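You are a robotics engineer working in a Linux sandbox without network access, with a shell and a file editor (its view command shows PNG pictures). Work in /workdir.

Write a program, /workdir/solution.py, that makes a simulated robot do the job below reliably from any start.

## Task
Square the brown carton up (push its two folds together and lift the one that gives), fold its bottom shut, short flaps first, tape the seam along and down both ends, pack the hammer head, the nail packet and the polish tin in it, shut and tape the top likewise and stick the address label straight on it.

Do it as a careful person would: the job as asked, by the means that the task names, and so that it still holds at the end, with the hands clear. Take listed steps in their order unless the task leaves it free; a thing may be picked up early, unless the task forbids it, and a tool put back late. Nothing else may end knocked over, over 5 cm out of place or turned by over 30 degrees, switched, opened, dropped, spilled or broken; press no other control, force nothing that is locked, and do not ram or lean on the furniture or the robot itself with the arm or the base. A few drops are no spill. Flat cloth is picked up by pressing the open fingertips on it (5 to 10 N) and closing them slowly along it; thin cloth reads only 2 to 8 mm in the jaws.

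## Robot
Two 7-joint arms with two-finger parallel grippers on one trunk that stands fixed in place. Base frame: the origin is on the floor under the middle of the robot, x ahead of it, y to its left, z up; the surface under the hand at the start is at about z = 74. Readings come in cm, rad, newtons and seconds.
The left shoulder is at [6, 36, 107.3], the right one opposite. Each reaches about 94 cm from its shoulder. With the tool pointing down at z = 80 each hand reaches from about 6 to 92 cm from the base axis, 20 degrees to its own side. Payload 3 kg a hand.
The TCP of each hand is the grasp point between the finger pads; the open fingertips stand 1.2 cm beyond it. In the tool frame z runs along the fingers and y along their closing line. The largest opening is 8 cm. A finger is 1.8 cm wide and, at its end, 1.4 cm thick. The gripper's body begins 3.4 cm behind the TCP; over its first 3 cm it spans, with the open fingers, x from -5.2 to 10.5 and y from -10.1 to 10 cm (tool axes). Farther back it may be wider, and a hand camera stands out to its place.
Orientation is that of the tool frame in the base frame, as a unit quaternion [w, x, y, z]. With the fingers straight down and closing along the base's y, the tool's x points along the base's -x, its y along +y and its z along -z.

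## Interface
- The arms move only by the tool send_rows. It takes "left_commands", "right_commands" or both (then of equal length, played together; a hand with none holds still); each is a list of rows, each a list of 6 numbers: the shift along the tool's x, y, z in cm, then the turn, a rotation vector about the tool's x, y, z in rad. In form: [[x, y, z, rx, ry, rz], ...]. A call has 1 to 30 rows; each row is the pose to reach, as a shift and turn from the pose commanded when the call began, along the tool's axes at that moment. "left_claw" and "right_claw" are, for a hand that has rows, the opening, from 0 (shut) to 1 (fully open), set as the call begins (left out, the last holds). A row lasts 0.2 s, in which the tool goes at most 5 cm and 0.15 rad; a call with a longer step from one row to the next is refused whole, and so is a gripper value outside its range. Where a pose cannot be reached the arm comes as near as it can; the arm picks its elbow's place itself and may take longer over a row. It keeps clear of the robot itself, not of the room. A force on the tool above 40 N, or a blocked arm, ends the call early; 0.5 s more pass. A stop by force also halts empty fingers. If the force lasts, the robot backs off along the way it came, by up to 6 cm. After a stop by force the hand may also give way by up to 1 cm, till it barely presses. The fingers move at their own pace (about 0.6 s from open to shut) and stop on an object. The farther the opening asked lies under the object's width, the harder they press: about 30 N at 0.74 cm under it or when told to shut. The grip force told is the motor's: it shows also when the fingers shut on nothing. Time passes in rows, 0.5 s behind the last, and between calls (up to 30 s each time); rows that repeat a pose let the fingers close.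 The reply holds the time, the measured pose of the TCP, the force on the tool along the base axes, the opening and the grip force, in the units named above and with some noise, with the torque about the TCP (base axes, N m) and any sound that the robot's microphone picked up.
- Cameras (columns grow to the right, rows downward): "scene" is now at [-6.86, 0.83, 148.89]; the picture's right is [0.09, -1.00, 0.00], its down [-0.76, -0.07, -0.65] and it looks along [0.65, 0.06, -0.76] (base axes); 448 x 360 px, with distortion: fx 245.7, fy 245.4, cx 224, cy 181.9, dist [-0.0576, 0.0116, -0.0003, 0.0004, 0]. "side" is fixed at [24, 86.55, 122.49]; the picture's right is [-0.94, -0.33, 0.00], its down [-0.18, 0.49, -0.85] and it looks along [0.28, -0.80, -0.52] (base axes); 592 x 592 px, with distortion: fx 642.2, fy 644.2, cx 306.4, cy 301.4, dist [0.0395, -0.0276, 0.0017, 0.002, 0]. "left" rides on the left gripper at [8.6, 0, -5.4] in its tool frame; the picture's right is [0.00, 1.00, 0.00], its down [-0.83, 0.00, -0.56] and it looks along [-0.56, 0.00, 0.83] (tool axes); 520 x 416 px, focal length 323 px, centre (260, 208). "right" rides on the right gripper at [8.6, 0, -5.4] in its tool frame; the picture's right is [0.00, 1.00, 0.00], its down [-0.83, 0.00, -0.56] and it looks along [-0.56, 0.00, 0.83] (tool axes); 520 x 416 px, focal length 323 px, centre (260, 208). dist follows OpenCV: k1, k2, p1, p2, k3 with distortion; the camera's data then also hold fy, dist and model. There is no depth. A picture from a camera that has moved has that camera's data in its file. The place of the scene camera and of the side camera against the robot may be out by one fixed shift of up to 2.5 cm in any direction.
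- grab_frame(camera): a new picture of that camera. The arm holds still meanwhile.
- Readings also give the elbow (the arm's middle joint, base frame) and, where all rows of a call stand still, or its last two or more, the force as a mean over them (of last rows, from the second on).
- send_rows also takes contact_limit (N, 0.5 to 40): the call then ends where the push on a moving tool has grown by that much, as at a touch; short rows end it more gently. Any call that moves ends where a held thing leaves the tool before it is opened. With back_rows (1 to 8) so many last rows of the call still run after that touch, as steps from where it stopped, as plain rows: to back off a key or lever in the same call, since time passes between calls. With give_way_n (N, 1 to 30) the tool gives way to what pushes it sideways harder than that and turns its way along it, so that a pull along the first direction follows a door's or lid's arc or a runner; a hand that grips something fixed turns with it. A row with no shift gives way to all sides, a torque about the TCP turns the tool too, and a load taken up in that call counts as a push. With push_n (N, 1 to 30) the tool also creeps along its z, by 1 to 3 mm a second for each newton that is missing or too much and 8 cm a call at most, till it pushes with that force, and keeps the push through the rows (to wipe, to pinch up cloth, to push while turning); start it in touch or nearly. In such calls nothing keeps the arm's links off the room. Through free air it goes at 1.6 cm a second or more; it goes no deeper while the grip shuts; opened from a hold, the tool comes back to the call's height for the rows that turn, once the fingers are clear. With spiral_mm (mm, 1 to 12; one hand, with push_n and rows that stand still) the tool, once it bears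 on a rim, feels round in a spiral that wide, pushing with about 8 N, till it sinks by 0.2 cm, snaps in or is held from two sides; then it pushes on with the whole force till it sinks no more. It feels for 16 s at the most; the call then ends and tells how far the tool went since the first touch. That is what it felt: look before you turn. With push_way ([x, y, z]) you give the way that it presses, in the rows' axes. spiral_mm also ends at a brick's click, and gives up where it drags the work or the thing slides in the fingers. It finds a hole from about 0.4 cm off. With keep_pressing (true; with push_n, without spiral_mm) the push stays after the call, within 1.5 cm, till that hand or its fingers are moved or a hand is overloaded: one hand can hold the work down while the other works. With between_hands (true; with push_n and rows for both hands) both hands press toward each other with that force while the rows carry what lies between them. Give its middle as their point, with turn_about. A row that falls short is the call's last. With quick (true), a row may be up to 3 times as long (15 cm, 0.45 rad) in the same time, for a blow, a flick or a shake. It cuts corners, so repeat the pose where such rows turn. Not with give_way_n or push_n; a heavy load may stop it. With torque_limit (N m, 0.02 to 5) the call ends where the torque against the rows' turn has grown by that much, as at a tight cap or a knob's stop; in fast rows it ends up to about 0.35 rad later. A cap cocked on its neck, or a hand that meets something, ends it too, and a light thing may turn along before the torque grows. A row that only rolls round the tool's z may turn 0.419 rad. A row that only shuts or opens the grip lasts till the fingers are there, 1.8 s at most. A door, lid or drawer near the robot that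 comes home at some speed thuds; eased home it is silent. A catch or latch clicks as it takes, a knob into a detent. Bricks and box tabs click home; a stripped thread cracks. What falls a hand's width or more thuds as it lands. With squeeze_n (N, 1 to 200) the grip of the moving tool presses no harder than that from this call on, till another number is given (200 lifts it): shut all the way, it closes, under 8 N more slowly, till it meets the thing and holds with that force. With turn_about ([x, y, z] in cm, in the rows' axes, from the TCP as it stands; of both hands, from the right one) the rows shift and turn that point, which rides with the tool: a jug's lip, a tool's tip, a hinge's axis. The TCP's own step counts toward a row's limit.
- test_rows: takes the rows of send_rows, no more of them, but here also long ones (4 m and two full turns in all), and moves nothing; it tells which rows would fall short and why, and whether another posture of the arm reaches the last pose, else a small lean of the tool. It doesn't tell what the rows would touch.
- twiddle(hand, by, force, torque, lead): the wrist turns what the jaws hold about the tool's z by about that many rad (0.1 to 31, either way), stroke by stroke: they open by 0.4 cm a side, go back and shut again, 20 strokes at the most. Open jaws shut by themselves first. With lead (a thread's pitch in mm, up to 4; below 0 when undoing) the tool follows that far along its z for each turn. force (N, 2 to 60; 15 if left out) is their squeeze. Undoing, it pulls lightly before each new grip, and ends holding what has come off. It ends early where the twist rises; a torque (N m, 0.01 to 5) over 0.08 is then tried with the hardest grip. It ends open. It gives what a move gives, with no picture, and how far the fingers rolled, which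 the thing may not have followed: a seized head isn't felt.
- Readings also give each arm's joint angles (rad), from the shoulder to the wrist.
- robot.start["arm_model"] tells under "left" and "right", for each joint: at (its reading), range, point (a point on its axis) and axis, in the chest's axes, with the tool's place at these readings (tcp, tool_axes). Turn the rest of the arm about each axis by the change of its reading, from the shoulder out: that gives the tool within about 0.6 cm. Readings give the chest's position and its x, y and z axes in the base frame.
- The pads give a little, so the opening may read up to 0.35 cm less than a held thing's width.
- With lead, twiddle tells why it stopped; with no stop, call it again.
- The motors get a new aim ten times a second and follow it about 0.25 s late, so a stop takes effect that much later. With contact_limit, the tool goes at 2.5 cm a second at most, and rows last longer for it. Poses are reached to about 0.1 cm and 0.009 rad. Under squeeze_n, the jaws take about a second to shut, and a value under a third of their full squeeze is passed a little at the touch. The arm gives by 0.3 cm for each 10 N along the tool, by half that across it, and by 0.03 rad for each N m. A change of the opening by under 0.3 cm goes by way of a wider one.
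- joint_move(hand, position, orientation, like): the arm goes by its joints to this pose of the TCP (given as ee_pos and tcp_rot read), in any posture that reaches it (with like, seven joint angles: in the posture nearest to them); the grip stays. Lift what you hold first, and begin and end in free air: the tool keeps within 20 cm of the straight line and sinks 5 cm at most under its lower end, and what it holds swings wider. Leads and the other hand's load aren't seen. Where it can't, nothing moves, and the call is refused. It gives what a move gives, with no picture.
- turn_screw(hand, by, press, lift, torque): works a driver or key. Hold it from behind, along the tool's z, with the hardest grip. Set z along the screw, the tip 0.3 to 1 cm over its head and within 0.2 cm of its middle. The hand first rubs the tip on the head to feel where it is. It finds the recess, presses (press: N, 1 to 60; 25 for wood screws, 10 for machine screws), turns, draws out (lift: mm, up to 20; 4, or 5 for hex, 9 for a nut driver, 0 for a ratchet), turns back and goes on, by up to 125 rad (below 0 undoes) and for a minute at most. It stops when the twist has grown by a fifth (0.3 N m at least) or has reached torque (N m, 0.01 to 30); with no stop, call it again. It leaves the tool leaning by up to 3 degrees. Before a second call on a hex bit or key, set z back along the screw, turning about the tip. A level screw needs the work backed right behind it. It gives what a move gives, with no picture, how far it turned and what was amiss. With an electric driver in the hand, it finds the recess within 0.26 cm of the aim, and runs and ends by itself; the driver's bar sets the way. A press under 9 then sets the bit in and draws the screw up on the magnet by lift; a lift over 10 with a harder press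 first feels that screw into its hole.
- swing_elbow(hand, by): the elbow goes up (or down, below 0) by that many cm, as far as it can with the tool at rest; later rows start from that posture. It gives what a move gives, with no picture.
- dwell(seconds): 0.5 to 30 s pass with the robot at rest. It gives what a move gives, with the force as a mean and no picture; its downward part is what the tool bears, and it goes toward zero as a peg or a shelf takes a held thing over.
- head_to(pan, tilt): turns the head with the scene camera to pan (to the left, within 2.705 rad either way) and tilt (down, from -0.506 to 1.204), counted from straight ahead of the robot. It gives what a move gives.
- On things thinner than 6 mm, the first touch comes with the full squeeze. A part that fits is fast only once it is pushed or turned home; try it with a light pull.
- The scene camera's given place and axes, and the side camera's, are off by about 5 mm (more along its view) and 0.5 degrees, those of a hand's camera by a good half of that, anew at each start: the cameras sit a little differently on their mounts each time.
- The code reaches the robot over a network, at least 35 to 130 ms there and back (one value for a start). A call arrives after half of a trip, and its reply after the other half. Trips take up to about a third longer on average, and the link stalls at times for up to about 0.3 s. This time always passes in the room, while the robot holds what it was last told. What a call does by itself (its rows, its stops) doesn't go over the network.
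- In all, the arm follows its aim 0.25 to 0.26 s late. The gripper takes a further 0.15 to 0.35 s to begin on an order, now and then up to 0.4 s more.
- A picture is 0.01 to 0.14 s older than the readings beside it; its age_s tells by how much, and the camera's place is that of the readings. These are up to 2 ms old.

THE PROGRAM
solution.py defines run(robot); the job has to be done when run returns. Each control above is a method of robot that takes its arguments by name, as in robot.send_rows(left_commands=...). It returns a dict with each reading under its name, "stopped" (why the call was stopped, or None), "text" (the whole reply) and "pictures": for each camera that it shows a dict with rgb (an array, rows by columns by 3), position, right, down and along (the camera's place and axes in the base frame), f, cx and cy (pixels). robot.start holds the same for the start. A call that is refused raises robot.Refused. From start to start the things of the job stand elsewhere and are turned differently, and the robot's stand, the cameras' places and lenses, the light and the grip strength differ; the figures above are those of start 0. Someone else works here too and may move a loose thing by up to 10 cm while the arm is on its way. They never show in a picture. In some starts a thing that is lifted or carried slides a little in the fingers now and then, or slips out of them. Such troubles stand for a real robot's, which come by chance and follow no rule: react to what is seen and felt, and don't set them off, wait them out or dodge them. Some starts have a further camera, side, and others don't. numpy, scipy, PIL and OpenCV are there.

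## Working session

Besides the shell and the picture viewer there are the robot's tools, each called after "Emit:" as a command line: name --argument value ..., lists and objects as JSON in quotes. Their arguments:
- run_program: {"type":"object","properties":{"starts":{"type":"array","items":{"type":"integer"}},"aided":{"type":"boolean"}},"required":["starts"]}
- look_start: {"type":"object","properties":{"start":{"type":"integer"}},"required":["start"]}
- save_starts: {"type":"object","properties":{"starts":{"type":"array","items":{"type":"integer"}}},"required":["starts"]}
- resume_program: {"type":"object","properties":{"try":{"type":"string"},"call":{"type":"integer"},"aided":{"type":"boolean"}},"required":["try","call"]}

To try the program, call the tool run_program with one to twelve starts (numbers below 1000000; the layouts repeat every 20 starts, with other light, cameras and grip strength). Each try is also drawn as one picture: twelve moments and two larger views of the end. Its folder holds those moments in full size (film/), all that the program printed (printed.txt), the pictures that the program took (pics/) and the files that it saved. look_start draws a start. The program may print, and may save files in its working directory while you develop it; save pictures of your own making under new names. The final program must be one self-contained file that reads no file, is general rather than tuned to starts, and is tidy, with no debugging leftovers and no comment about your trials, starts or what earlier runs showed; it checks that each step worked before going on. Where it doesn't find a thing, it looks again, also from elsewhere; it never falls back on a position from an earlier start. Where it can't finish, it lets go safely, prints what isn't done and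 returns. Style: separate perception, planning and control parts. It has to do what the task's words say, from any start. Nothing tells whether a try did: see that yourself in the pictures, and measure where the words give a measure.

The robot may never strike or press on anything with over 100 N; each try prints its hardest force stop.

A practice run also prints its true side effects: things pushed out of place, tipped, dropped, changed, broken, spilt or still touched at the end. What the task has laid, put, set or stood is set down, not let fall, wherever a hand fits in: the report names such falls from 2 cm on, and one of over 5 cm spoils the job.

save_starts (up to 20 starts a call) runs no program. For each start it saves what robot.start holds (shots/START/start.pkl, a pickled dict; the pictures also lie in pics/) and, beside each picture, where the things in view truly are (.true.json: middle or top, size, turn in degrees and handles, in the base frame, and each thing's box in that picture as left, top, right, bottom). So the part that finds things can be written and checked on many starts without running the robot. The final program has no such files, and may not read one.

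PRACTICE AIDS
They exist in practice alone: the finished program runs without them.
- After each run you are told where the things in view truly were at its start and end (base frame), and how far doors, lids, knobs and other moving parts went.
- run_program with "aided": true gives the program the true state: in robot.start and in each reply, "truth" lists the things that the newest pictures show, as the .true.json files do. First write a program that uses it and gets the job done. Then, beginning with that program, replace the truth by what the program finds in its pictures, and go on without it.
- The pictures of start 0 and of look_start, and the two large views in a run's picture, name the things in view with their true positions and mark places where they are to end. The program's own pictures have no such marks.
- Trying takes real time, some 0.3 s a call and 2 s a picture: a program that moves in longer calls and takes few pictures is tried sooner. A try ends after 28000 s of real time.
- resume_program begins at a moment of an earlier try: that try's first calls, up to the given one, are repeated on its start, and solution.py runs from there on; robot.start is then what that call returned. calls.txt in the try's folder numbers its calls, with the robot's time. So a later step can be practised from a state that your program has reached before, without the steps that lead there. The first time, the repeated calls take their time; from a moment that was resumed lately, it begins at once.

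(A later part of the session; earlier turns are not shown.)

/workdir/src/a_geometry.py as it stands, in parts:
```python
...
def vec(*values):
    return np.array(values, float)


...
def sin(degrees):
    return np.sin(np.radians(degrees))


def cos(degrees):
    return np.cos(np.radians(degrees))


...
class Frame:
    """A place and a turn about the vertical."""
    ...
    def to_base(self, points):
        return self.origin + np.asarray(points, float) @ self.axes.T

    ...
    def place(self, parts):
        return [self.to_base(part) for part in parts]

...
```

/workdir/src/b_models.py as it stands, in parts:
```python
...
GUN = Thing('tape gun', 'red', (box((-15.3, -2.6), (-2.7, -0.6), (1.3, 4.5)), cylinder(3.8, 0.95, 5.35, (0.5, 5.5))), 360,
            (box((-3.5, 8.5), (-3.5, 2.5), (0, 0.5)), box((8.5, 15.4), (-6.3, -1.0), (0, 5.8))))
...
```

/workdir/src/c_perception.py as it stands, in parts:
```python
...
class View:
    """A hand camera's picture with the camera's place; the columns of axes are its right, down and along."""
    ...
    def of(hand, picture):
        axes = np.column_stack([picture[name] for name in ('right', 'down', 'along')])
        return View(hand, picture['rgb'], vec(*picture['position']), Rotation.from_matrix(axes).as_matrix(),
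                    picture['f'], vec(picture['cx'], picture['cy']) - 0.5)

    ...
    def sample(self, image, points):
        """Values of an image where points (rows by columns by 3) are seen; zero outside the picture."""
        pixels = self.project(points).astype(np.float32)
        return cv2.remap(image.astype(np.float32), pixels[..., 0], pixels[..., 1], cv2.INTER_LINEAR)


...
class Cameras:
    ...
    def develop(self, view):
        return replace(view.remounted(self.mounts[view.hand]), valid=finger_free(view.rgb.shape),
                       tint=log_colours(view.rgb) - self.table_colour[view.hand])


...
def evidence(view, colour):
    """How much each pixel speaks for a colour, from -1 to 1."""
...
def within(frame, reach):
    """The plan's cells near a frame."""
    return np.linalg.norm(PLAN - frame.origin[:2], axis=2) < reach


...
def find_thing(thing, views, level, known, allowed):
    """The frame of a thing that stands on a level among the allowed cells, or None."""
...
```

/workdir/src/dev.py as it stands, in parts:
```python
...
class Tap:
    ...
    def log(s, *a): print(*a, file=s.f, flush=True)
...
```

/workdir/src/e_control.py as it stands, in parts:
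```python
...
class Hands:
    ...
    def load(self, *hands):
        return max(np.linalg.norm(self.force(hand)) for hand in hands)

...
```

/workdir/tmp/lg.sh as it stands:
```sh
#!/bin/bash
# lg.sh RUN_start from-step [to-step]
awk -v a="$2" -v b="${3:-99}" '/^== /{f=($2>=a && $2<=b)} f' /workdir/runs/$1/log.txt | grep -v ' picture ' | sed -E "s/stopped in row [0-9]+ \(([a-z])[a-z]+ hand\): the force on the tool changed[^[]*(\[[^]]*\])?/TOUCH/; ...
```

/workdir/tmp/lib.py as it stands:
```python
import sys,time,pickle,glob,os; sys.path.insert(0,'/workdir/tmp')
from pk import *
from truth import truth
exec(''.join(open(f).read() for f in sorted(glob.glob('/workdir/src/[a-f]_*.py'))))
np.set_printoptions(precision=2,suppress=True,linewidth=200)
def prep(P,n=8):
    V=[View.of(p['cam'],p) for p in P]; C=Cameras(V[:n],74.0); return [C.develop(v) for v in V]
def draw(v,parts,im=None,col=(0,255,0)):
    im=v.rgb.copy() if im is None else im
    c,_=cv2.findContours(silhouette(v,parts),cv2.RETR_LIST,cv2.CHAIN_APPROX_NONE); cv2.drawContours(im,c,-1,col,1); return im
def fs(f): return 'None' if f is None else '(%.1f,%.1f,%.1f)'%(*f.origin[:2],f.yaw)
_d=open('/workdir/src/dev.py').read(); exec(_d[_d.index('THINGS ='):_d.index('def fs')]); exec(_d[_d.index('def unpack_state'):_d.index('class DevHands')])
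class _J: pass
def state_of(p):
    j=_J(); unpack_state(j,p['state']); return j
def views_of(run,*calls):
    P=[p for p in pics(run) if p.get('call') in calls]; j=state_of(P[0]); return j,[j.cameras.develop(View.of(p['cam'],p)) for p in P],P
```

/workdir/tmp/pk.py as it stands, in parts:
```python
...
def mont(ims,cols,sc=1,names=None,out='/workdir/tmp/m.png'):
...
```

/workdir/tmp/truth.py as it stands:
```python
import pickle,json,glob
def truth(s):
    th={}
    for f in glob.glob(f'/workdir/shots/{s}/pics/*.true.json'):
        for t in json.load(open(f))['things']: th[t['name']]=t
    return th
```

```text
truly, at the start (base frame, cm): brown carton middle [36.9, 21.8, 74.2], turned -63.0 degrees; hammer head middle [42.8, 55.1, 75.5], turned 115.0 degrees; brown carton inside top [33.4, 20.0, 81.3], turned -63.0 degrees; nail packet middle [44.6, 40.7, 75.4], turned -75.0 degrees; polish tin middle [34.3, -32.4, 75.6], turned 46.0 degrees; address label middle [53.7, 49.3, 81.5], turned -79.0 degrees; brown carton left top flap middle [42.4, 28.0, 74.8], turned to 0.0 degrees (shut 90.0, open 0.0); label feeder middle [57.4, 50.0, 77.7], turned -79.0 degrees; brown carton left wall middle [35.5, 24.5, 74.8], turned to 2.0 degrees (shut 90.0, open 0.0); brown carton front top flap middle [44.1, 25.5, 74.2], turned to 0.0 degrees (shut 90.0, open 0.0); red tape gun middle [47.4, -11.6, 76.9], turned 10.0 degrees; brown carton left bottom flap middle [28.6, 20.9, 74.8], turned to 0.0 degrees (shut 90.0, open 0.0); brown carton back top flap middle [50.5, 13.1, 75.1], turned to 0.0 degrees (shut 90.0, open 0.0); brown carton front bottom flap middle [29.7, 18.1, 74.2], turned to 0.0 degrees (shut 90.0, open 0.0); brown carton back wall middle [43.3, 9.3, 75.1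], turned to 178.0 degrees (shut 90.0, open 0.0); leaflet middle [79.1, 27.0, 87.3], turned -93.0 degrees
truly, at the end (base frame, cm): brown carton middle [36.9, 21.8, 74.2], turned -63.0 degrees; hammer head middle [42.8, 55.2, 75.5], turned 115.0 degrees; brown carton inside top [33.4, 20.0, 81.3], turned -63.0 degrees; nail packet middle [44.6, 40.7, 75.4], turned -75.0 degrees; polish tin middle [34.3, -32.4, 75.6], turned 46.0 degrees; address label middle [53.7, 49.3, 81.5], turned -79.0 degrees; label feeder middle [57.4, 50.0, 77.7], turned -79.0 degrees; brown carton left top flap middle [42.4, 28.0, 74.8], turned to 0.0 degrees (shut 90.0, open 0.0); brown carton front top flap middle [44.1, 25.5, 74.2], turned to 0.0 degrees (shut 90.0, open 0.0); brown carton left wall middle [35.5, 24.5, 74.8], turned to 2.0 degrees (shut 90.0, open 0.0); brown carton left bottom flap middle [28.6, 20.9, 74.8], turned to 0.0 degrees (shut 90.0, open 0.0)
truly, parts that move: brown carton left top flap turns from 90 (shut) to 0 (open) degrees: 0 at the start, 0 to 0 on the way, 0 at the end; brown carton left wall turns from 90 (shut) to 0 (open) degrees: 2 at the start, 2 to 2 on the way, 2 at the end; brown carton front top flap turns from 90 (shut) to 0 (open) degrees: 0 at the start, 0 to 0 on the way, 0 at the end; brown carton left bottom flap turns from 90 (shut) to 0 (open) degrees: 0 at the start, 0 to 0 on the way, 0 at the end; brown carton back top flap turns from 90 (shut) to 0 (open) degrees: 0 at the start, 0 to 0 on the way, 0 at the end; brown carton front bottom flap turns from 90 (shut) to 0 (open) degrees: 0 at the start, 0 to 0 on the way, 0 at the end; brown carton back wall turns from 90 (shut) to 0 (open) degrees: 178 at the start, 178 to 178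 on the way, 178 at the end; brown carton right top flap turns from 90 (shut) to 0 (open) degrees: -0 at the start, -0 to -0 on the way, -0 at the end
call 20 Trying to square the carton up: there is no free place for the hammer head.
call 21 Trying to square the carton up: there is no free place for the hammer head.
call 22 Trying to square the carton up: there is no free place for the hammer head.

start 99: the program ran to its end; ended at 237 s after 78 calls; force stops 3, the hardest at 40 N; side effects: none; picture: runs/060_start99/film.png
truly, at the start (base frame, cm): hammer head middle [37.8, 39.3, 75.5], turned -84.0 degrees; brown carton inside top [37.0, 9.0, 81.3], turned -90.0 degrees; nail packet middle [28.9, 25.2, 75.4], turned -84.0 degrees; polish tin middle [34.0, -46.2, 75.6], turned 94.0 degrees; address label middle [51.3, 33.0, 81.5], turned -90.0 degrees; label feeder middle [55.1, 33.0, 77.7], turned -90.0 degrees; brown carton back wall middle [41.0, -5.0, 75.1], turned to 178.0 degrees (shut 90.0, open 0.0); brown carton back bottom flap middle [32.9, -5.0, 75.1], turned to 0.0 degrees (shut 90.0, open 0.0); brown carton back top flap middle [49.1, -5.0, 75.1], turned to 0.0 degrees (shut 90.0, open 0.0); brown carton left wall middle [41.0, 12.0, 74.8], turned to 2.0 degrees (shut 90.0, open 0.0); brown carton front bottom flap middle [32.9, 9.0, 74.2], turned to 0.0 degrees (shut 90.0, open 0.0); brown carton front top flap middle [49.1, 9.0, 74.2], turned to 0.0 degrees (shut 90.0, open 0.0); brown carton left bottom flap middle [33.3, 12.0, 74.8], turned to 0.0 degrees (shut 90.0, open 0.0); brown carton left top flap middle [48.7, 12.0, 74.8], turned to 0.0 degrees (shut 90.0, open 0.0); red tape gun middle [47.4, -26.6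, 76.9], turned 10.0 degrees; leaflet middle [75.9, 2.0, 87.3], turned -90.0 degrees
truly, at the end (base frame, cm): brown carton middle [41.0, 9.0, 74.2], turned -90.0 degrees; hammer head middle [42.0, 43.1, 75.5], turned -84.0 degrees; brown carton inside top [37.0, 9.0, 81.3], turned -90.0 degrees; nail packet middle [28.9, 25.2, 75.4], turned -84.0 degrees; polish tin middle [41.0, -46.3, 75.6], turned 94.0 degrees; address label middle [51.3, 33.0, 81.5], turned -90.0 degrees; red tape gun middle [47.4, -26.6, 76.9], turned 10.0 degrees; label feeder middle [55.1, 33.0, 77.7], turned -90.0 degrees; brown carton right top flap middle [48.7, -8.0, 74.4], turned to -0.0 degrees (shut 90.0, open 0.0); brown carton right wall middle [41.0, -8.0, 74.4], turned to 2.0 degrees (shut 90.0, open 0.0); brown carton back top flap middle [49.1, -5.0, 75.1], turned to 0.0 degrees (shut 90.0, open 0.0); brown carton back wall middle [41.0, -5.0, 75.1], turned to 178.0 degrees (shut 90.0, open 0.0); brown carton right bottom flap middle [33.3, -8.0, 74.4], turned to -0.0 degrees (shut 90.0, open 0.0); brown carton back bottom flap middle [32.9, -5.0, 75.1], turned to 0.0 degrees (shut 90.0, open 0.0); brown carton left wall middle [41.0, 12.0, 74.8], turned to 2.0 degrees (shut 90.0, open 0.0); brown carton left top flap middle [48.7, 12.0, 74.8], turned to 0.0 degrees (shut 90.0, open 0.0)
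truly, parts that move: brown carton back wall turns from 90 (shut) to 0 (open) degrees: 178 at the start, 178 to 178 on the way, 178 at the end; brown carton back bottom flap turns from 90 (shut) to 0 (open) degrees: 0 at the start, 0 to 0 on the way, 0 at the end; brown carton back top flap turns from 90 (shut) to 0 (open) degrees: 0 at the start, 0 to 0 on the way, 0 at the end; brown carton left wall turns from 90 (shut) to 0 (open) degrees: 2 at the start, 2 to 2 on the way, 2 at the end; brown carton front bottom flap turns from 90 (shut) to 0 (open) degrees: 0 at the start, 0 to 0 on the way, 0 at the end; brown carton front top flap turns from 90 (shut) to 0 (open) degrees: 0 at the start, 0 to 0 on the way, 0 at the end; brown carton left bottom flap turns from 90 (shut) to 0 (open) degrees: 0 at the start, 0 to 0 on the way, 0 at the end; brown carton left top flap turns from 90 (shut) to 0 (open) degrees: 0 at the start, 0 to 0 on the way, 0 at the end
call 60 Trying to square the carton up: the tape gun does not stay in one place.
call 69 Trying to square the carton up: the tape gun does not stay in one place.
call 78 Trying to square the carton up: the tape gun does not stay in one place.

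start 95: the program ran to its end; ended at 1197 s after 395 calls; force stops 0; side effects: none; picture: runs/060_start95/film.png
truly, at the start (base frame, cm): brown carton middle [52.2, 3.4, 74.2], turned -144.0 degrees; hammer head middle [34.8, 25.1, 75.5], turned -94.0 degrees; brown carton inside top [49.9, 6.6, 81.3], turned -144.0 degrees; nail packet middle [37.5, 38.0, 75.4], turned -172.0 degrees; polish tin middle [49.3, -43.0, 75.6], turned -146.0 degrees; address label middle [47.7, 37.0, 81.5], turned -107.0 degrees; label feeder middle [51.3, 35.9, 77.7], turned -107.0 degrees; brown carton front top flap middle [56.9, -3.2, 74.2], turned to 0.0 degrees (shut 90.0, open 0.0); brown carton back top flap middle [45.6, -11.4, 75.1], turned to 0.0 degrees (shut 90.0, open 0.0); brown carton left top flap middle [59.2, -1.1, 74.8], turned to 0.0 degrees (shut 90.0, open 0.0); brown carton back wall middle [40.8, -4.8, 75.1], turned to 178.0 degrees (shut 90.0, open 0.0); brown carton left wall middle [54.6, 5.2, 74.8], turned to 2.0 degrees (shut 90.0, open 0.0); brown carton left bottom flap middle [50.1, 11.4, 74.8], turned to 0.0 degrees (shut 90.0, open 0.0); brown carton front bottom flap middle [47.4, 10.0, 74.2], turned to 0.0 degrees (shut 90.0, open 0.0); brown carton back bottom flap middle [36.1, 1.8, 75.1], turned to 0.0 degrees (shut 90.0, open 0.0); red tape gun middle [47.4, -26.6, 76.9], turned 10.0 degrees
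truly, at the end (base frame, cm): brown carton middle [47.6, -1.1, 78.7], turned -179.0 degrees; hammer head middle [49.6, 8.8, 76.2], turned -2.0 degrees; brown carton inside top [47.5, 6.0, 74.8], turned -179.0 degrees; nail packet middle [50.7, 4.5, 76.1], turned -179.0 degrees; polish tin middle [43.3, 5.4, 76.3], turned 1.0 degrees; address label middle [47.0, 9.8, 83.5], turned -88.0 degrees; brown carton back top flap middle [46.8, 9.6, 83.3], turned to 90.3 degrees (shut 90.0, open 0.0); brown carton front top flap middle [47.6, 2.4, 83.3], turned to 90.2 degrees (shut 90.0, open 0.0); brown carton right top flap middle [40.6, 6.1, 82.9], turned to 89.9 degrees (shut 90.0, open 0.0); brown carton left top flap middle [53.8, 6.0, 82.9], turned to 89.9 degrees (shut 90.0, open 0.0); brown carton back wall middle [46.8, 13.2, 78.7], turned to 92.7 degrees (shut 90.0, open 0.0); brown carton right wall middle [37.0, 5.9, 78.7], turned to 87.3 degrees (shut 90.0, open 0.0); brown carton left wall middle [57.4, 6.2, 78.7], turned to 87.3 degrees (shut 90.0, open 0.0); label feeder middle [51.3, 35.9, 77.7], turned -107.0 degrees; red tape gun middle [47.3, -26.5, 76.9], turned 10.0 degrees; leaflet middle [77.4, 2.4, 87.3], turned -91.0 degrees
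truly, parts that move: brown carton front top flap turns from 90 (shut) to 0 (open) degrees: 0 at the start, -155.8 to 90.6 on the way, 90.2 at the end; brown carton back top flap turns from 90 (shut) to 0 (open) degrees: 0 at the start, -158.2 to 90.3 on the way, 90.3 at the end; brown carton left top flap turns from 90 (shut) to 0 (open) degrees: 0 at the start, 0 to 136.2 on the way, 89.9 at the end; brown carton back wall turns from 90 (shut) to 0 (open) degrees: 178 at the start, 45 to 178 on the way, 92.7 at the end; brown carton left wall turns from 90 (shut) to 0 (open) degrees: 2 at the start, 2 to 135 on the way, 87.3 at the end; brown carton left bottom flap turns from 90 (shut) to 0 (open) degrees: 0 at the start, 0 to 156.8 on the way, 89.6 at the end; brown carton front bottom flap turns from 90 (shut) to 0 (open) degrees: 0 at the start, 0 to 90.5 on the way, 90 at the end; brown carton back bottom flap turns from 90 (shut) to 0 (open) degrees: 0 at the start, 0 to 90.5 on the way, 90 at the end
call 39 Trying to square the carton up: the tape gun does not stay in one place.
call 48 Trying to square the carton up: the tape gun does not stay in one place.
tape left 1.0 1.0
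tape right 1.0 1.0
tape left 1.0 1.0
tape right 1.0 1.0
label [-0.   3.7  9.5] 0.7713074644445044
done 395

start 96: the program ran to its end; ended at 1016 s after 333 calls; force stops 0; side effects: none; picture: runs/060_start96/film.png
truly, at the start (base frame, cm): hammer head middle [36.5, 31.6, 75.5], turned -180.0 degrees; brown carton inside top [51.8, 13.8, 81.3], turned 173.0 degrees; nail packet middle [46.3, 44.0, 75.4], turned -56.0 degrees; polish tin middle [31.4, -27.2, 75.6], turned 16.0 degrees; address label middle [60.0, 34.6, 81.5], turned -100.0 degrees; brown carton left top flap middle [53.4, 1.9, 74.8], turned to 0.0 degrees (shut 90.0, open 0.0); brown carton front top flap middle [50.4, 1.8, 74.2], turned to 0.0 degrees (shut 90.0, open 0.0); brown carton left wall middle [54.4, 9.5, 74.8], turned to 2.0 degrees (shut 90.0, open 0.0); label feeder middle [63.8, 33.9, 77.7], turned -100.0 degrees; brown carton back top flap middle [36.5, 3.5, 75.1], turned to 0.0 degrees (shut 90.0, open 0.0); brown carton left bottom flap middle [55.3, 17.2, 74.8], turned to 0.0 degrees (shut 90.0, open 0.0); brown carton front bottom flap middle [52.4, 18.0, 74.2], turned to 0.0 degrees (shut 90.0, open 0.0); brown carton back wall middle [37.5, 11.6, 75.1], turned to 178.0 degrees (shut 90.0, open 0.0); brown carton right top flap middle [33.6, 4.3, 74.4], turned to -0.0 degrees (shut 90.0, open 0.0); leaflet middle [82.2, 2.2, 87.3], turned -94.0 degrees; red tape gun middle [52.4, -26.6, 76.9], turned 10.0 degrees
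truly, at the end (base frame, cm): brown carton middle [51.4, -1.2, 78.7], turned 178.0 degrees; hammer head middle [53.8, 8.4, 76.2], turned -1.0 degrees; brown carton inside top [51.7, 6.0, 74.8], turned 178.0 degrees; nail packet middle [54.0, 4.3, 76.1], turned -1.0 degrees; polish tin middle [47.2, 5.3, 76.3], turned 73.0 degrees; address label middle [51.4, 9.7, 83.5], turned -92.0 degrees; brown carton back top flap middle [51.2, 9.6, 83.3], turned to 90.3 degrees (shut 90.0, open 0.0); brown carton front top flap middle [51.6, 2.4, 83.3], turned to 90.2 degrees (shut 90.0, open 0.0); brown carton right top flap middle [44.7, 6.4, 82.9], turned to 89.9 degrees (shut 90.0, open 0.0); brown carton left top flap middle [58.0, 5.7, 82.9], turned to 89.9 degrees (shut 90.0, open 0.0); brown carton back wall middle [51.3, 13.2, 78.7], turned to 92.6 degrees (shut 90.0, open 0.0); brown carton right wall middle [41.2, 6.3, 78.7], turned to 87.4 degrees (shut 90.0, open 0.0); brown carton left wall middle [61.5, 5.7, 78.7], turned to 87.4 degrees (shut 90.0, open 0.0); red tape gun middle [52.1, -26.9, 76.9], turned 11.0 degrees; leaflet middle [82.2, 2.2, 87.3], turned -94.0 degrees; brown carton back bottom flap middle [51.2, 9.6, 74.2], turned to 90.0 degrees (shut 90.0, open 0.0)
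truly, parts that move: brown carton left top flap turns from 90 (shut) to 0 (open) degrees: 0 at the start, 0 to 136.2 on the way, 89.9 at the end; brown carton front top flap turns from 90 (shut) to 0 (open) degrees: 0 at the start, -160.4 to 90.6 on the way, 90.2 at the end; brown carton left wall turns from 90 (shut) to 0 (open) degrees: 2 at the start, 2 to 135 on the way, 87.4 at the end; brown carton back top flap turns from 90 (shut) to 0 (open) degrees: 0 at the start, -155.4 to 90.3 on the way, 90.3 at the end; brown carton left bottom flap turns from 90 (shut) to 0 (open) degrees: 0 at the start, 0 to 159.2 on the way, 89.6 at the end; brown carton front bottom flap turns from 90 (shut) to 0 (open) degrees: 0 at the start, 0 to 90.5 on the way, 90 at the end; brown carton back wall turns from 90 (shut) to 0 (open) degrees: 178 at the start, 45 to 178 on the way, 92.6 at the end; brown carton right top flap turns from 90 (shut) to 0 (open) degrees: -0 at the start, -0.1 to 133.6 on the way, 89.9 at the end
tape left 1.0 1.0
tape right 1.0 1.0
tape left 1.0 1.0
tape right 1.0 1.0
label [-0.1  3.8  9.5] -0.6575865907203422
done 333
```

```bash
cd /workdir; sed -n '/^== 2/,$p' runs/060_start93/log.txt | sed -n 1,42p | cut -c1-170
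```

```text
== 2 square the carton up site None
13 s2 send   L[32.8 43.1 17.2] F[-0.5 -0.4 -0.5] T0.04 w8.02  
14 s2 picture left
   found nail packet (33.5,43.0,25.4) [([33.5, 43.0], -155.0, 0)]
15 s2 send   L[33. 43.1 5. ] F[0.5 0.1 -0.6] T0.05 w0.62  
16 s2 send p  L[32.9 43.1 4.2] F[-2.9 0.1 10.7] T0.02 w0.62  
17 s2 send p  L[33. 36.1 4.2] F[1. 4.3 6.3] T0.02 w0.60  
18 s2 send   L[32.9 36. 17. ] F[-0.7 -0.1 -0.2] T0.04 w0.60  
19 s2 send   L[32.9 36. 17. ] F[0.3 0.9 0.3] T0.03 w7.98  
20 s2 picture left
   found nail packet (33.5,36.0,25.3) [([33.5, 36.0], -155.0, 0)]
21 s2 send   R[47.3 -26.6 22. ] F[-0.3 0.6 -0.9] T0.03 w8.02  
22 s2 picture right
   found tape gun (45.5,-27.1,9.2) [([47.4, -26.6], 10.0, 0)]
23 s2 send   R[45.5 -27.1 22. ] F[0.8 -0.9 1.1] T0.02 w8.02  
24 s2 picture right
   found tape gun (47.4,-26.7,9.9) [([47.4, -26.6], 10.0, 0)]
25 s2 send   R[47.4 -26.7 21.9] F[-0.5 0.5 0.8] T0.03 w8.02  
26 s2 picture right
   found tape gun (45.5,-27.2,9.1) [([47.4, -26.6], 10.0, 0)]
27 s2 send   R[45.5 -27.1 22. ] F[-0.3 -0.4 0.5] T0.02 w8.02  
28 s2 picture right
   found tape gun (47.4,-26.7,10.0) [([47.4, -26.6], 10.0, 0)]
   TROUBLE the tape gun does not stay in one place ['square_up', 'lay_out', 'clear_away', 'drag', 'approach']
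29 s2 send   L[34. 35.9 20.8] F[-0.8 -0.6 -0.5] T0.05 w7.98 R[45.5 -27.1 26. ] F[0.1 -0.5 0.9] T0.05 w8.02  
30 s2 send   R[47.3 -26.8 22. ] F[0.1 0. -0.8] T0.04 w8.02  
31 s2 picture right
   found tape gun (45.5,-27.1,9.5) [([47.4, -26.6], 10.0, 0)]
32 s2 send   R[45.6 -27.1 22. ] F[-0.6 1.3 -0.8] T0.05 w8.02  
33 s2 picture right
   found tape gun (47.4,-26.7,10.2) [([47.4, -26.6], 10.0, 0)]
34 s2 send   R[47.4 -26.8 22. ] F[0.5 0.3 0. ] T0.01 w8.02  
35 s2 picture right
   found tape gun (45.5,-27.2,9.3) [([47.4, -26.6], 10.0, 0)]
36 s2 send   R[45.5 -27.2 22. ] F[0.1 -0.4 0.4] T0.02 w8.02  
37 s2 picture right
   found tape gun (47.4,-26.7,10.0) [([47.4, -26.6], 10.0, 0)]
   TROUBLE the tape gun does not stay in one place ['square_up', 'lay_out', 'clear_away', 'drag', 'approach']
38 s2 send   L[35.1 35.8 24.7] F[-0.2 0.1 -0.5] T0.03 w7.98 R[45.5 -27.2 26. ] F[0.2 -0.1 0.8] T0.01 w8.02  
39 s2 send   R[47.4 -26.8 22.1] F[-0.2 0.1 -0.5] T0.02 w8.02  
40 s2 picture right
   found tape gun (45.5,-27.2,9.3) [([47.4, -26.6], 10.0, 0)]
```

```bash
cd /workdir && cat > tmp/j4.py <<'EOF'
exec(open('tmp/lib.py').read())
ims=[]
for c in (22,24):
    j,V,P=views_of('060_start93',c); v=V[0]
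    f=find_thing(GUN,V,74.0,[p for t,F in j.places.items() if t is not GUN for p in F.place(t.bulk)],within(j.places[GUN],14)); print(fs(f))
    im=draw(v,f.place(GUN.parts)); im=draw(v,Frame(vec(47.4,-26.6,74),10).place(GUN.parts),im,(0,0,255)); ims+=[im,np.uint8((evidence(v,'red')+1)*127)]
mont(ims,2,1)
EOF
python tmp/j4.py
```

```text
(45.5,-27.1,9.2)
(47.4,-26.7,9.9)
```

View /workdir/tmp/m.png

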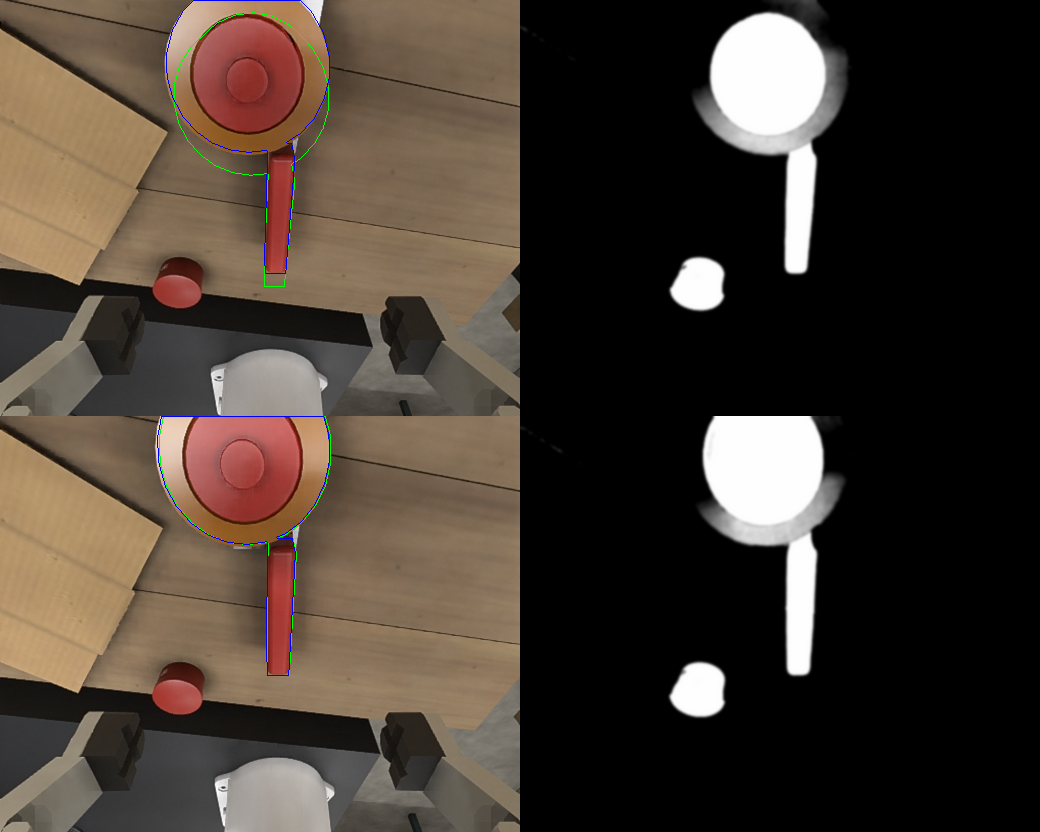

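```bash
cd /workdir && cat > tmp/j5.py <<'EOF'
exec(open('tmp/lib.py').read())
R=sorted(glob.glob('runs/057_*')+glob.glob('runs/060_*'))
S={k:[] for k in ('hub','handle','roll','rollside','tin','table')}; G=[]
for r in R:
    M=pickle.load(open(r+'/shots.pkl','rb'))
    F=[f for f in sorted(glob.glob(r+'/pics/*.png'),key=lambda f:(int(f.split('/')[-1].split('_')[0]),f)) if 'left' in f or 'right' in f][-len(M):]
    L=open(r+'/log.txt').read().split('\n'); calls=[int(a.split()[0]) for a,b in zip(L,L[1:]) if 'picture' in a and 'found tape gun' in b]
    n=0
    for f,m in zip(F,M):
        if m['call'] in calls and m['state'] and 'red tape gun' in m['truth'] and n<4:
            t=m['truth']['red tape gun']
            if t.get('tilt',0)>3 or t['centre'][2]>77.3: continue
            n+=1; p=load(f); p.update(m); j=state_of(p); v=j.cameras.develop(View.of(p['cam'],p)); T=Frame(vec(*t['centre'][:2],74),t['yaw']); G.append((r,f,m,T))
            def samp(pts):
                P=T.to_base(pts)[None]; ok=v.sample(v.valid,P)[0]>0.99; return v.sample(v.tint,P)[0][ok]
            ring=lambda r,z:[(3.8+r*cos(a),0.95+r*sin(a),z) for a in range(0,360,15)]
            S['hub'].append(samp(ring(2.5,5.5))); S['roll'].append(samp(ring(4.6,5.5))); S['handle'].append(samp([(x,-1.7,4.5) for x in range(-14,-3)])); S['table'].append(samp([(x,-6,0) for x in range(-14,-3)]))
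pickle.dump([(r,f,m,T.origin,T.yaw) for r,f,m,T in G],open('tmp/gunset.pkl','wb')); print(len(G))
for k,a in S.items():
    if a: a=np.vstack(a); print(k,len(a),'red',np.percentile(a[:,0],(1,5,50,95,99)),'red-yel',np.percentile(a[:,0]-a[:,1],(1,5,50,95,99)))
EOF
python tmp/j5.py
```

```text
80
hub 1881 red [0.31 0.37 0.74 0.89 0.91] red-yel [0.52 0.57 0.89 0.97 0.99]
handle 814 red [0.29 0.43 0.79 0.85 0.87] red-yel [0.5  0.64 0.92 0.96 0.98]
roll 1711 red [-0.05 -0.02  0.22  0.26  0.28] red-yel [-0.47 -0.45 -0.26  0.09  0.1 ]
table 795 red [-0.    0.01  0.03  0.06  0.54] red-yel [-0.01  0.    0.04  0.06  0.68]
```

```bash
cd /workdir && sed -n '/^== 2/,$p' runs/060_start86/log.txt | cut -c1-200; echo; W=150 tmp/lg.sh 060_start81 6 6 | sed -n 14,62p
```

```text
== 2 square the carton up site None
13 s2 send   L[42.7 55.1 17.3] F[0.5 0.6 0. ] T0.03 w7.98  
14 s2 picture left
   found hammer head (42.8,54.9,115.1) [([42.8, 55.1], 115.0, 0)]
      near: hands 99.0 fixed 1.0
15 s2 send   L[42.8 54.7 5.2] F[0.3 -0.1 -0.7] T0.04 w0.53  
      near: hands 99.0 fixed 1.1
16 s2 send p  L[42.9 54.7 4.2] F[-0.6 -1.8 10.3] T0.06 w0.54  
      near: hands 99.0 fixed 1.1
17 s2 send p  L[42.9 55.  4.2] F[0.2 0.8 0.2] T0.04 w0.53 stopped in row 2 (left hand): the force on the tool passed its limit at 40 N (the readings are from after the stop); the commanded pose is now
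18 s2 send   L[42.9 54.9 17.3] F[0.5 0.1 -1.4] T0.05 w0.53  
19 s2 send   L[42.9 54.9 17.3] F[-1.1 -0.1 0. ] T0.01 w7.95  
20 s2 picture left
   found hammer head (42.8,55.0,115.4) [([42.8, 55.2], 115.0, 0)]
   TROUBLE there is no free place for the hammer head ['square_up', 'lay_out', 'clear_away', 'clear_away', 'check']
21 s2 send   L[42.9 55. 21.3] F[0.8 0.6 0.5] T0.04 w7.95 R[63.8 -14.1 42.3] F[0.1 0.3 -0.2] T0.04 w8.00  
   TROUBLE there is no free place for the hammer head ['square_up', 'lay_out', 'clear_away', 'clear_away', 'check']
22 s2 send   L[42.9 54.9 25.3] F[0.2 0.1 -0.7] T0.05 w7.95 R[63.6 -13.5 46.2] F[1. -1.2 -0.6] T0.04 w8.00  
   TROUBLE there is no free place for the hammer head ['square_up', 'lay_out', 'clear_away', 'clear_away', 'check']

 near: hands 2.5 fixed 12.7
87 s6 L[-6.9 -0.3 17.6] F[-3.5 -1. 16.4] T0.20 w6.29 R[10.5 -11.8 25.2] F[0.9 -0. 0.4] T0.01 w1.01 
88 s6 L[-6.9 -0.3 17.6] F[-2.7 -1.6 16.6] T0.20 w6.29 R[ 7.6 -16.2 32.5] F[0.6 -0.8 -0.7] T0.02 w8.00 
 carton (49.2,13.5,5.9) [90 90 90] true (49.2,13.4,3.6) bbf=90 btf=1 bw=93 fbf=90 ftf=-0 lbf=96 ltf=0 lw=87 rbf=93 rtf=0 rw=87
90 s6 L[-6.7 0.7 17.6] F[-1.9 -0.9 16.2] T0.17 w6.29 R[-3.5 -32.3 20. ] F[0.4 0.6 0.1] T0.04 w8.00 
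 found tape gun (52.6,-16.6,10.3) [([52.4, -16.6], 10.0, 0)]
92 s6 L[-6.7 0.7 17.6] F[-3.2 -0.3 16.8] T0.20 w6.29 R[-3.4 -32. 7.3] F[0.5 -0.1 -0.1] T0.08 w4.59 
93 s6 c L[-6.7 0.7 17.6] F[-3.6 -1.1 17.5] T0.19 w6.29 R[-3.5 -32.2 2.9] F[-0.6 0.1 -0.8] T0.00 w4.59 
94 s6 L[-6.7 0.7 17.6] F[-3.7 -0. 16.5] T0.24 w6.29 R[-3.4 -32.2 2.9] F[-0.5 0.7 0.7] T0.26 w2.24 
95 s6 L[-6.7 0.7 17.6] F[-4.1 -0.5 17.2] T0.18 w6.29 R[-3.3 -32.2 29.3] F[0.4 0.6 -4.1] T0.24 w2.24 
96 s6 L[-6.7 0.7 17.6] F[-3.2 0.2 17.7] T0.20 w6.30 R[16.9 0.1 29.5] F[-0.6 -0.1 -3.8] T0.11 w2.24 
97 s6 c L[-6.7 0.8 17.6] F[-3. -0.5 17.9] T0.21 w6.30 R[15.8 -0. 29.6] F[1.2 1.1 -5.2] T0.18 w2.24 TOUCH
98 s6 L[-6.7 0.8 17.6] F[-2.7 -0. 17.2] T0.21 w6.30 R[15.3 0. 29.5] F[3. -0.1 -3.9] T0.55 w2.25 
99 s6 L[-6.7 0.8 17.6] F[-2.1 0. 17.6] T0.21 w6.30 R[15. -0.1 29.5] F[3.1 -0.3 -4.4] T0.63 w2.27 
100 s6 L[-6.7 0.8 17.6] F[-3.1 -0.7 16.5] T0.19 w6.30 R[14.6 -0.1 29.5] F[4.4 -0.2 -4.4] T0.60 w2.32 
101 s6 L[-6.7 0.8 17.6] F[-2.6 0.3 16.8] T0.24 w6.30 R[14.6 -0.1 30.8] F[2.9 -0.1 -3.7] T0.52 w2.33 
102 s6 L[-6.7 0.8 17.6] F[-2.7 -0.3 17. ] T0.22 w6.30 R[14.3 -0.1 30.9] F[4.1 0.3 -4.1] T0.61 w2.35 
103 s6 L[-6.7 0.8 17.6] F[-2.5 -0.8 17.2] T0.23 w6.30 R[14.3 -0.1 30.9] F[4. -0.5 -4.1] T0.59 w2.35 
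104 s6 L[-6.7 0.8 17.6] F[-3.5 -0.1 17.6] T0.21 w6.30 R[14.3 -0. 32. ] F[2.2 0.5 -4.7] T0.48 w2.39 
 TROUBLE the roller does not bear on the wall ['run_gun', 'tape_far_end', 'roll_along_wall', 'check']
105 s6 L[-6.7 0.8 17.6] F[-2.7 0.3 17.6] T0.23 w6.30 R[16.2 -0.2 41.2] F[0.2 -0. -4.7] T0.13 w2.18 
106 s6 L[-6.7 0.8 17.6] F[-2.7 -1.1 17.4] T0.22 w6.30 R[-3.3 -32.4 5.5] F[-0.4 1.1 -3.2] T0.15 w2.18 
107 s6 c L[-6.7 0.8 17.6] F[-1.5 -0.6 16.1] T0.19 w6.30 R[-3.4 -32.5 3. ] F[-0.2 -0.8 0.3] T0.09 w2.18 TOUCH
108 s6 L[-6.7 0.8 17.6] F[-1.7 -0.3 17.2] T0.17 w6.30 R[-3.5 -32.5 3. ] F[-0. -0.1 -0.2] T0.03 w3.22 
109 s6 L[-6.7 0.8 17.6] F[-1.7 0.8 16.9] T0.21 w6.30 R[-3.4 -32.4 16.8] F[-0.5 0.9 -0.5] T0.03 w3.22 
110 s6 L[-6.6 0.8 17.6] F[-1.9 -0.7 16. ] T0.21 w6.30 R[ 6.8 -16.2 32.8] F[-0.3 -0.1 -0.3] T0.04 w7.95 
 carton (49.4,13.3,4.5) [90 90 90] true (49.2,13.5,3.2) bbf=90 btf=1 bw=93 fbf=90 ftf=-0 lbf=95 ltf=0 lw=87 rbf=93 rtf=0 rw=87
112 s6 L[-6.8 0.8 17.6] F[-1.2 -0.9 16.5] T0.16 w6.31 R[-2.6 -32.1 19.9] F[0.4 0.1 0.3] T0.03 w7.95 
 found tape gun (52.9,-16.7,10.6) [([52.7, -16.7], 10.0, 0)]
114 s6 L[-6.8 0.8 17.6] F[-0.2 -0.8 15.8] T0.15 w6.31 R[-2.6 -32.3 7.2] F[0.8 -0.2 0.6] T0.04 w4.59 
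115 s6 c L[-6.8 0.8 17.6] F[0.2 -0.1 16.8] T0.19 w6.31 R[-2.4 -32.2 3. ] F[0.5 0.5 0.6] T0.03 w4.59 
116 s6 L[-6.8 0.8 17.6] F[0.5 0.1 16.3] T0.19 w6.31 R[-2.4 -32.2 3. ] F[1.2 1.1 -0.9] T0.24 w2.21 
117 s6 L[-6.8 0.8 17.6] F[-0.1 -0.1 16.5] T0.18 w6.31 R[-2.8 -32. 29.4] F[0.2 -0. -3.1] T0.24 w2.21 
118 s6 L[-6.8 0.8 17.6] F[-0.7 0.1 16.2] T0.16 w6.32 R[17. 0.1 29.6] F[-0.5 -0.4 -2.6] T0.13 w2.21 
119 s6 c L[-6.8 0.8 17.6] F[-0. -0.4 17.7] T0.18 w6.32 R[15.4 0. 29.8] F[1.3 0.1 -4.5] T0.18 w2.21 TOUCH
120 s6 L[-6.8 0.8 17.6] F[-0.6 -0.2 15.9] T0.17 w6.32 R[14.9 -0. 29.5] F[3.2 0.7 -4. ] T0.56 w2.23 
121 s6 L[-6.8 0.8 17.6] F[-1.4 0.9 16.6] T0.23 w6.32 R[14.6 -0. 29.6] F[3.9 -0. -3.5] T0.62 w2.29 
122 s6 L[-6.8 0.8 17.6] F[-0.9 -1.1 16.4] T0.17 w6.32 R[14.3 0. 29.6] F[3.8 -0.5 -3.7] T0.52 w2.31 
123 s6 L[-6.8 0.8 17.6] F[-1.1 -0.2 16.6] T0.21 w6.32 R[14.1 -0. 29.5] F[4.3 0.5 -3.4] T0.63 w2.34 
124 s6 L[-6.8 0.8 17.6] F[-0.2 1.2 16.5] T0.19 w6.32 R[14.1 -0.1 30.7] F[2.8 0.4 -4.2] T0.56 w2.34 
125 s6 L[-6.9 0.8 17.6] F[-1.5 -0.1 16.5] T0.17 w6.32 R[13.8 -0.1 30.8] F[3.5 -0.1 -4.4] T0.63 w2.39 
126 s6 L[-6.9 0.8 17.6] F[-1.6 -0.2 16.2] T0.21 w6.32 R[13.9 -0.1 32.1] F[3. -0.9 -5.4] T0.49 w2.39 
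127 s6 L[-6.8 0.8 17.6] F[-1.3 -0.6 17.4] T0.26 w6.32 R[11.3 0.1 33.9] F[3. -0.2 -2.5] T0.42 w2.40 
 TROUBLE the roller does not bear on the wall ['run_gun', 'tape_far_end', 'roll_along_wall', 'check']
128 s6 L[-6.8 0.8 17.6] F[-0.7 0.1 17.4] T0.19 w6.32 R[13.3 -0.1 42.9] F[-0.8 0.7 -4.2] T0.11 w2.19 
129 s6 L[-6.8 0.8 17.6] F[-1.6 -1.3 16.5] T0.20 w6.32 R[-2.9 -32.1 5.5] F[0.3 -0.5 -3.1] T0.20 w2.19 
130 s6 c L[-6.8 0.8 17.6] F[0. -1.1 17.5] T0.17 w6.34 R[-2.8 -32.2 3.1] F[0.3 0.9 0. ] T0.17 w2.19 TOUCH
131 s6 L[-6.8 0.8 17.6] F[0. -0.7 15.1] T0.17 w6.34 R[-2.8 -32.2 3.1] F[-0.7 -0.9 -0.3] T0.04 w3.19 
132 s6 L[-6.8 0.8 17.6] F[-1.7 0.5 16.5] T0.20 w6.34 R[-2.8 -32.2 16.9] F[-0.9 0.2 0. ] T0.04 w3.19 
```

```bash
cd /workdir && cat > tmp/j6.py <<'EOF'
import re,glob
for r in sorted(glob.glob('runs/05[457]_*')+glob.glob('runs/060_*')):
    L=open(r+'/log.txt').read().split('\n'); out=[]; on=False; seq=[]
    for l in L:
        m=re.search(r' (s6|s13) send (.?) .*R\[ *([-\d.]+) +([-\d.]+) +([-\d.]+) *\] F\[ *([-\d.]+) +([-\d.]+) +([-\d.]+) *\] T([\d.]+) w([\d.]+)',l)
        if not m: continue
        x,y,z,fx,fy,fz,T,w=map(float,m.groups()[2:])
        if m.group(2)=='c' and 2<w<2.6 and x>10 and abs(y)<2: on=True; seq=[]; continue
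        if on:
            if m.group(2)=='p' or fx<1.5 or abs(y)>2: on=False; print(r[5:],m.group(1),' '.join(seq),'|',('rip' if 'rip' in l else ''))
            else: seq.append('%.1f/%.2f/%.2f%s'%(fx,T,w,'r' if 'rip' in l else ''))
EOF
python tmp/j6.py | cut -c1-230
```

```text
054_start20 s6 4.4/0.80/2.20 4.6/0.77/2.20r 4.1/0.66/2.20 4.9/0.81/2.20 4.8/0.60/2.27r | 
054_start20 s13 4.3/0.81/2.25 4.8/0.71/2.25r 3.6/0.64/2.25r 5.2/0.79/2.24 3.1/0.47/2.23 4.8/0.82/2.26 | 
054_start21 s6 6.5/1.03/2.20r 5.1/0.90/2.20 4.5/0.78/2.20r 4.2/0.79/2.20r 5.2/0.99/2.20 5.4/1.00/2.20 | rip
054_start21 s13 6.3/1.03/2.16 7.3/1.01/2.20r 3.8/0.71/2.20 6.6/0.98/2.20 4.8/0.74/2.20 4.3/0.69/2.20r 5.9/0.81/2.20 4.5/0.77/2.20 | 
054_start22 s6 5.0/0.88/2.19r 4.8/0.90/2.21r 5.0/0.84/2.21 4.6/0.61/2.21r | 
054_start22 s13 5.7/0.88/2.20r 4.7/0.79/2.21r 5.0/0.84/2.21r 5.3/0.78/2.21 | rip
054_start24 s6 4.5/0.87/2.20r 5.3/0.78/2.21r 5.3/0.80/2.21 4.3/0.66/2.21r 4.5/0.80/2.21 | rip
054_start24 s13 5.1/0.91/2.21 5.6/0.85/2.21r 4.6/0.80/2.21 4.1/0.84/2.24r 5.8/0.90/2.25 | rip
054_start26 s6 5.0/0.92/2.21r 5.4/0.92/2.22r 4.2/0.80/2.22 5.6/0.93/2.22 5.1/0.87/2.23r | 
054_start28 s6 4.3/0.61/2.23r 3.4/0.65/2.27 3.8/0.60/2.28 4.6/0.65/2.29 4.3/0.63/2.31r 3.5/0.59/2.31 4.4/0.69/2.32 3.7/0.57/2.36r 4.2/0.72/2.36 | 
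054_start28 s6 3.7/0.62/2.25 4.9/0.67/2.26 3.5/0.59/2.28 3.8/0.69/2.31r 5.2/0.62/2.34 3.5/0.52/2.35 4.4/0.69/2.32 3.1/0.46/2.33r 3.3/0.45/2.33 | 
054_start28 s6 3.9/0.65/2.26 3.2/0.67/2.25 4.0/0.60/2.27 3.8/0.68/2.30 4.3/0.67/2.35 3.8/0.70/2.35 3.5/0.68/2.34 3.4/0.51/2.36 | 
054_start29 s6 4.9/0.76/2.22 3.0/0.73/2.21r 4.8/0.79/2.23 4.1/0.72/2.25 5.0/0.78/2.26 5.9/0.76/2.29r | 
054_start29 s6 4.7/0.76/2.24r 4.1/0.69/2.24r 4.8/0.70/2.24 5.1/0.79/2.26 4.0/0.51/2.26r 4.5/0.77/2.26 | 
054_start29 s13 5.2/0.78/2.22 3.4/0.66/2.23r 5.1/0.82/2.24 4.1/0.72/2.27 4.3/0.81/2.28 5.4/0.85/2.29 3.7/0.63/2.29r 4.7/0.81/2.29 | rip
055_start23 s6 6.7/1.10/2.16r 4.8/0.94/2.16 5.6/0.91/2.16r 4.6/0.75/2.16 4.8/0.76/2.16r | rip
055_start23 s6 6.7/1.01/2.20r 5.1/0.76/2.20 3.7/0.72/2.20r 6.1/1.09/2.20 5.4/1.10/2.21 6.7/1.09/2.21r 3.7/0.62/2.21 5.8/0.90/2.21 | rip
055_start23 s13 6.2/1.09/2.16 5.7/1.01/2.16r 5.9/0.98/2.16r 6.3/1.10/2.23 5.6/0.86/2.23 | 
055_start25 s6 6.5/1.12/2.20r 6.5/0.91/2.20 4.5/0.67/2.20 4.4/0.56/2.20 2.8/0.58/2.20 5.9/1.04/2.20r 5.5/0.80/2.20 | rip
055_start25 s13 6.4/1.06/2.21 5.4/0.87/2.21 4.9/0.90/2.21r 4.5/0.79/2.21r 4.8/0.88/2.21 | rip
055_start30 s6 5.0/0.92/2.20r 6.0/0.90/2.20r 4.5/0.95/2.20r 4.1/0.64/2.21 5.1/0.90/2.21 | rip
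055_start31 s6 5.4/0.84/2.25 5.0/0.77/2.25r 4.1/0.73/2.25 5.0/0.90/2.22 3.7/0.69/2.23r 5.4/0.89/2.23 | 
055_start31 s6 5.2/0.88/2.22r 5.5/0.78/2.22r 4.6/0.80/2.21 4.6/0.67/2.21r | 
055_start31 s6 4.7/0.83/2.21r 4.8/0.83/2.21r 4.8/0.85/2.21r 4.2/0.56/2.21 4.6/0.81/2.21 | 
055_start33 s6 4.9/0.72/2.21r 4.6/0.71/2.21r 2.9/0.54/2.21 5.1/0.74/2.27 3.2/0.58/2.26r 4.5/0.74/2.27 | 
055_start34 s6 6.1/1.09/2.19r 6.7/1.01/2.19r 5.2/0.80/2.19 5.5/0.82/2.19 5.4/0.80/2.19r | 
055_start34 s13 6.9/1.10/2.18 4.5/0.77/2.19 4.5/0.76/2.19r 4.1/0.76/2.19 4.5/0.98/2.19 6.9/1.11/2.19r 4.1/0.75/2.19 6.0/1.02/2.19 | rip
055_start36 s6 4.3/0.68/2.21r 4.5/0.71/2.23r 4.6/0.71/2.23 4.0/0.47/2.25r 4.3/0.63/2.25 5.4/0.77/2.24 | 
055_start36 s6 5.0/0.74/2.24r 3.1/0.60/2.24r 3.8/0.75/2.25 4.7/0.78/2.28 3.8/0.81/2.29 3.9/0.80/2.30 5.2/0.81/2.28 4.5/0.53/2.32r | 
055_start36 s13 5.1/0.73/2.21r 4.0/0.64/2.21r 5.1/0.75/2.21 4.5/0.76/2.21r 3.7/0.55/2.22 4.5/0.79/2.24 | 
055_start37 s6 5.7/0.95/2.22 5.2/0.89/2.22r 5.8/0.95/2.22 4.9/0.77/2.22r | 
055_start37 s13 5.3/0.93/2.22 5.3/0.79/2.22r 4.7/0.71/2.22r 5.6/0.83/2.23 | rip
055_start39 s6 6.1/0.90/2.20r 5.3/0.88/2.20r 4.8/0.86/2.20 4.8/0.80/2.21r | 
055_start39 s13 5.6/0.84/2.21r 4.4/0.85/2.21r 4.5/0.80/2.21r 3.9/0.79/2.21 5.9/0.91/2.21 | rip
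057_start30 s6 6.0/0.94/2.22r 5.1/0.81/2.22r 5.4/0.85/2.22r 5.2/0.72/2.22 | 
057_start32 s6 6.1/0.95/2.21r 5.4/0.89/2.22r 5.9/0.93/2.22r 4.2/0.69/2.22 6.1/0.98/2.22 | rip
057_start38 s6 6.1/0.92/2.17 4.5/0.93/2.20r 5.7/0.93/2.20r 4.7/0.95/2.20 | rip
057_start38 s13 7.2/1.01/2.22 4.9/0.73/2.22 4.5/0.69/2.22r 4.3/0.66/2.22r 4.7/0.83/2.22 | rip
057_start48 s6 5.1/0.92/2.19r 4.9/0.87/2.19r 5.5/0.90/2.19r 5.1/0.89/2.23 | rip
057_start48 s13 6.9/0.94/2.21 4.8/0.83/2.21 4.4/0.76/2.21r 4.3/0.75/2.21r 4.5/0.85/2.21 | 
057_start52 s6 5.6/1.04/2.20 5.2/0.92/2.20r 5.4/0.80/2.20r 5.4/0.87/2.20 | rip
057_start53 s6 6.7/1.07/2.22 5.4/0.84/2.22 6.1/0.85/2.22r 5.3/0.78/2.22r 4.5/0.74/2.22 | rip
057_start55 s6 5.6/0.74/2.22r 4.3/0.65/2.22r 5.2/0.74/2.22 4.3/0.70/2.22r 4.9/0.77/2.23r 3.9/0.56/2.27r 3.3/0.75/2.27 5.9/0.79/2.30 | 
057_start55 s13 4.8/0.65/2.18 4.4/0.58/2.23r 5.0/0.66/2.23r 3.9/0.60/2.24 4.6/0.74/2.24 | 
060_start80 s6 3.8/0.62/2.26 4.8/0.62/2.23 3.6/0.51/2.28 3.8/0.65/2.27 3.1/0.69/2.29 4.0/0.68/2.33 3.9/0.56/2.34 3.5/0.60/2.37 | 
060_start81 s6 3.0/0.55/2.25 3.1/0.63/2.27 4.4/0.60/2.32 2.9/0.52/2.33 4.1/0.61/2.35 4.0/0.59/2.35 2.2/0.48/2.39 | 
060_start81 s6 3.2/0.56/2.23 3.9/0.62/2.29 3.8/0.52/2.31 4.3/0.63/2.34 2.8/0.56/2.34 3.5/0.63/2.39 3.0/0.49/2.39 3.0/0.42/2.40 | 
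060_start81 s6 4.0/0.58/2.26 2.8/0.59/2.27 3.3/0.63/2.31 4.6/0.64/2.32 3.1/0.53/2.33 3.5/0.64/2.35 1.9/0.55/2.36 | 
060_start81 s6 3.5/0.59/2.22 4.2/0.61/2.27 3.5/0.58/2.28 3.6/0.61/2.28 3.4/0.61/2.35 3.9/0.64/2.35 4.3/0.62/2.35 2.9/0.33/2.36 | 
060_start95 s6 5.8/0.97/2.20 5.4/0.96/2.23r 4.3/0.93/2.23r 5.4/0.86/2.23 | rip
060_start95 s13 5.2/0.77/2.20r 4.3/0.78/2.20r 6.1/0.92/2.20 6.0/0.90/2.21r 5.1/0.88/2.21 | rip
060_start96 s6 6.4/1.01/2.18r 5.9/0.88/2.18 4.8/0.94/2.18r 5.7/0.85/2.18r 5.5/0.69/2.18 | rip
060_start96 s13 6.0/0.99/2.18r 6.2/0.98/2.18r 5.1/0.80/2.18r 5.0/0.87/2.21 | rip
```

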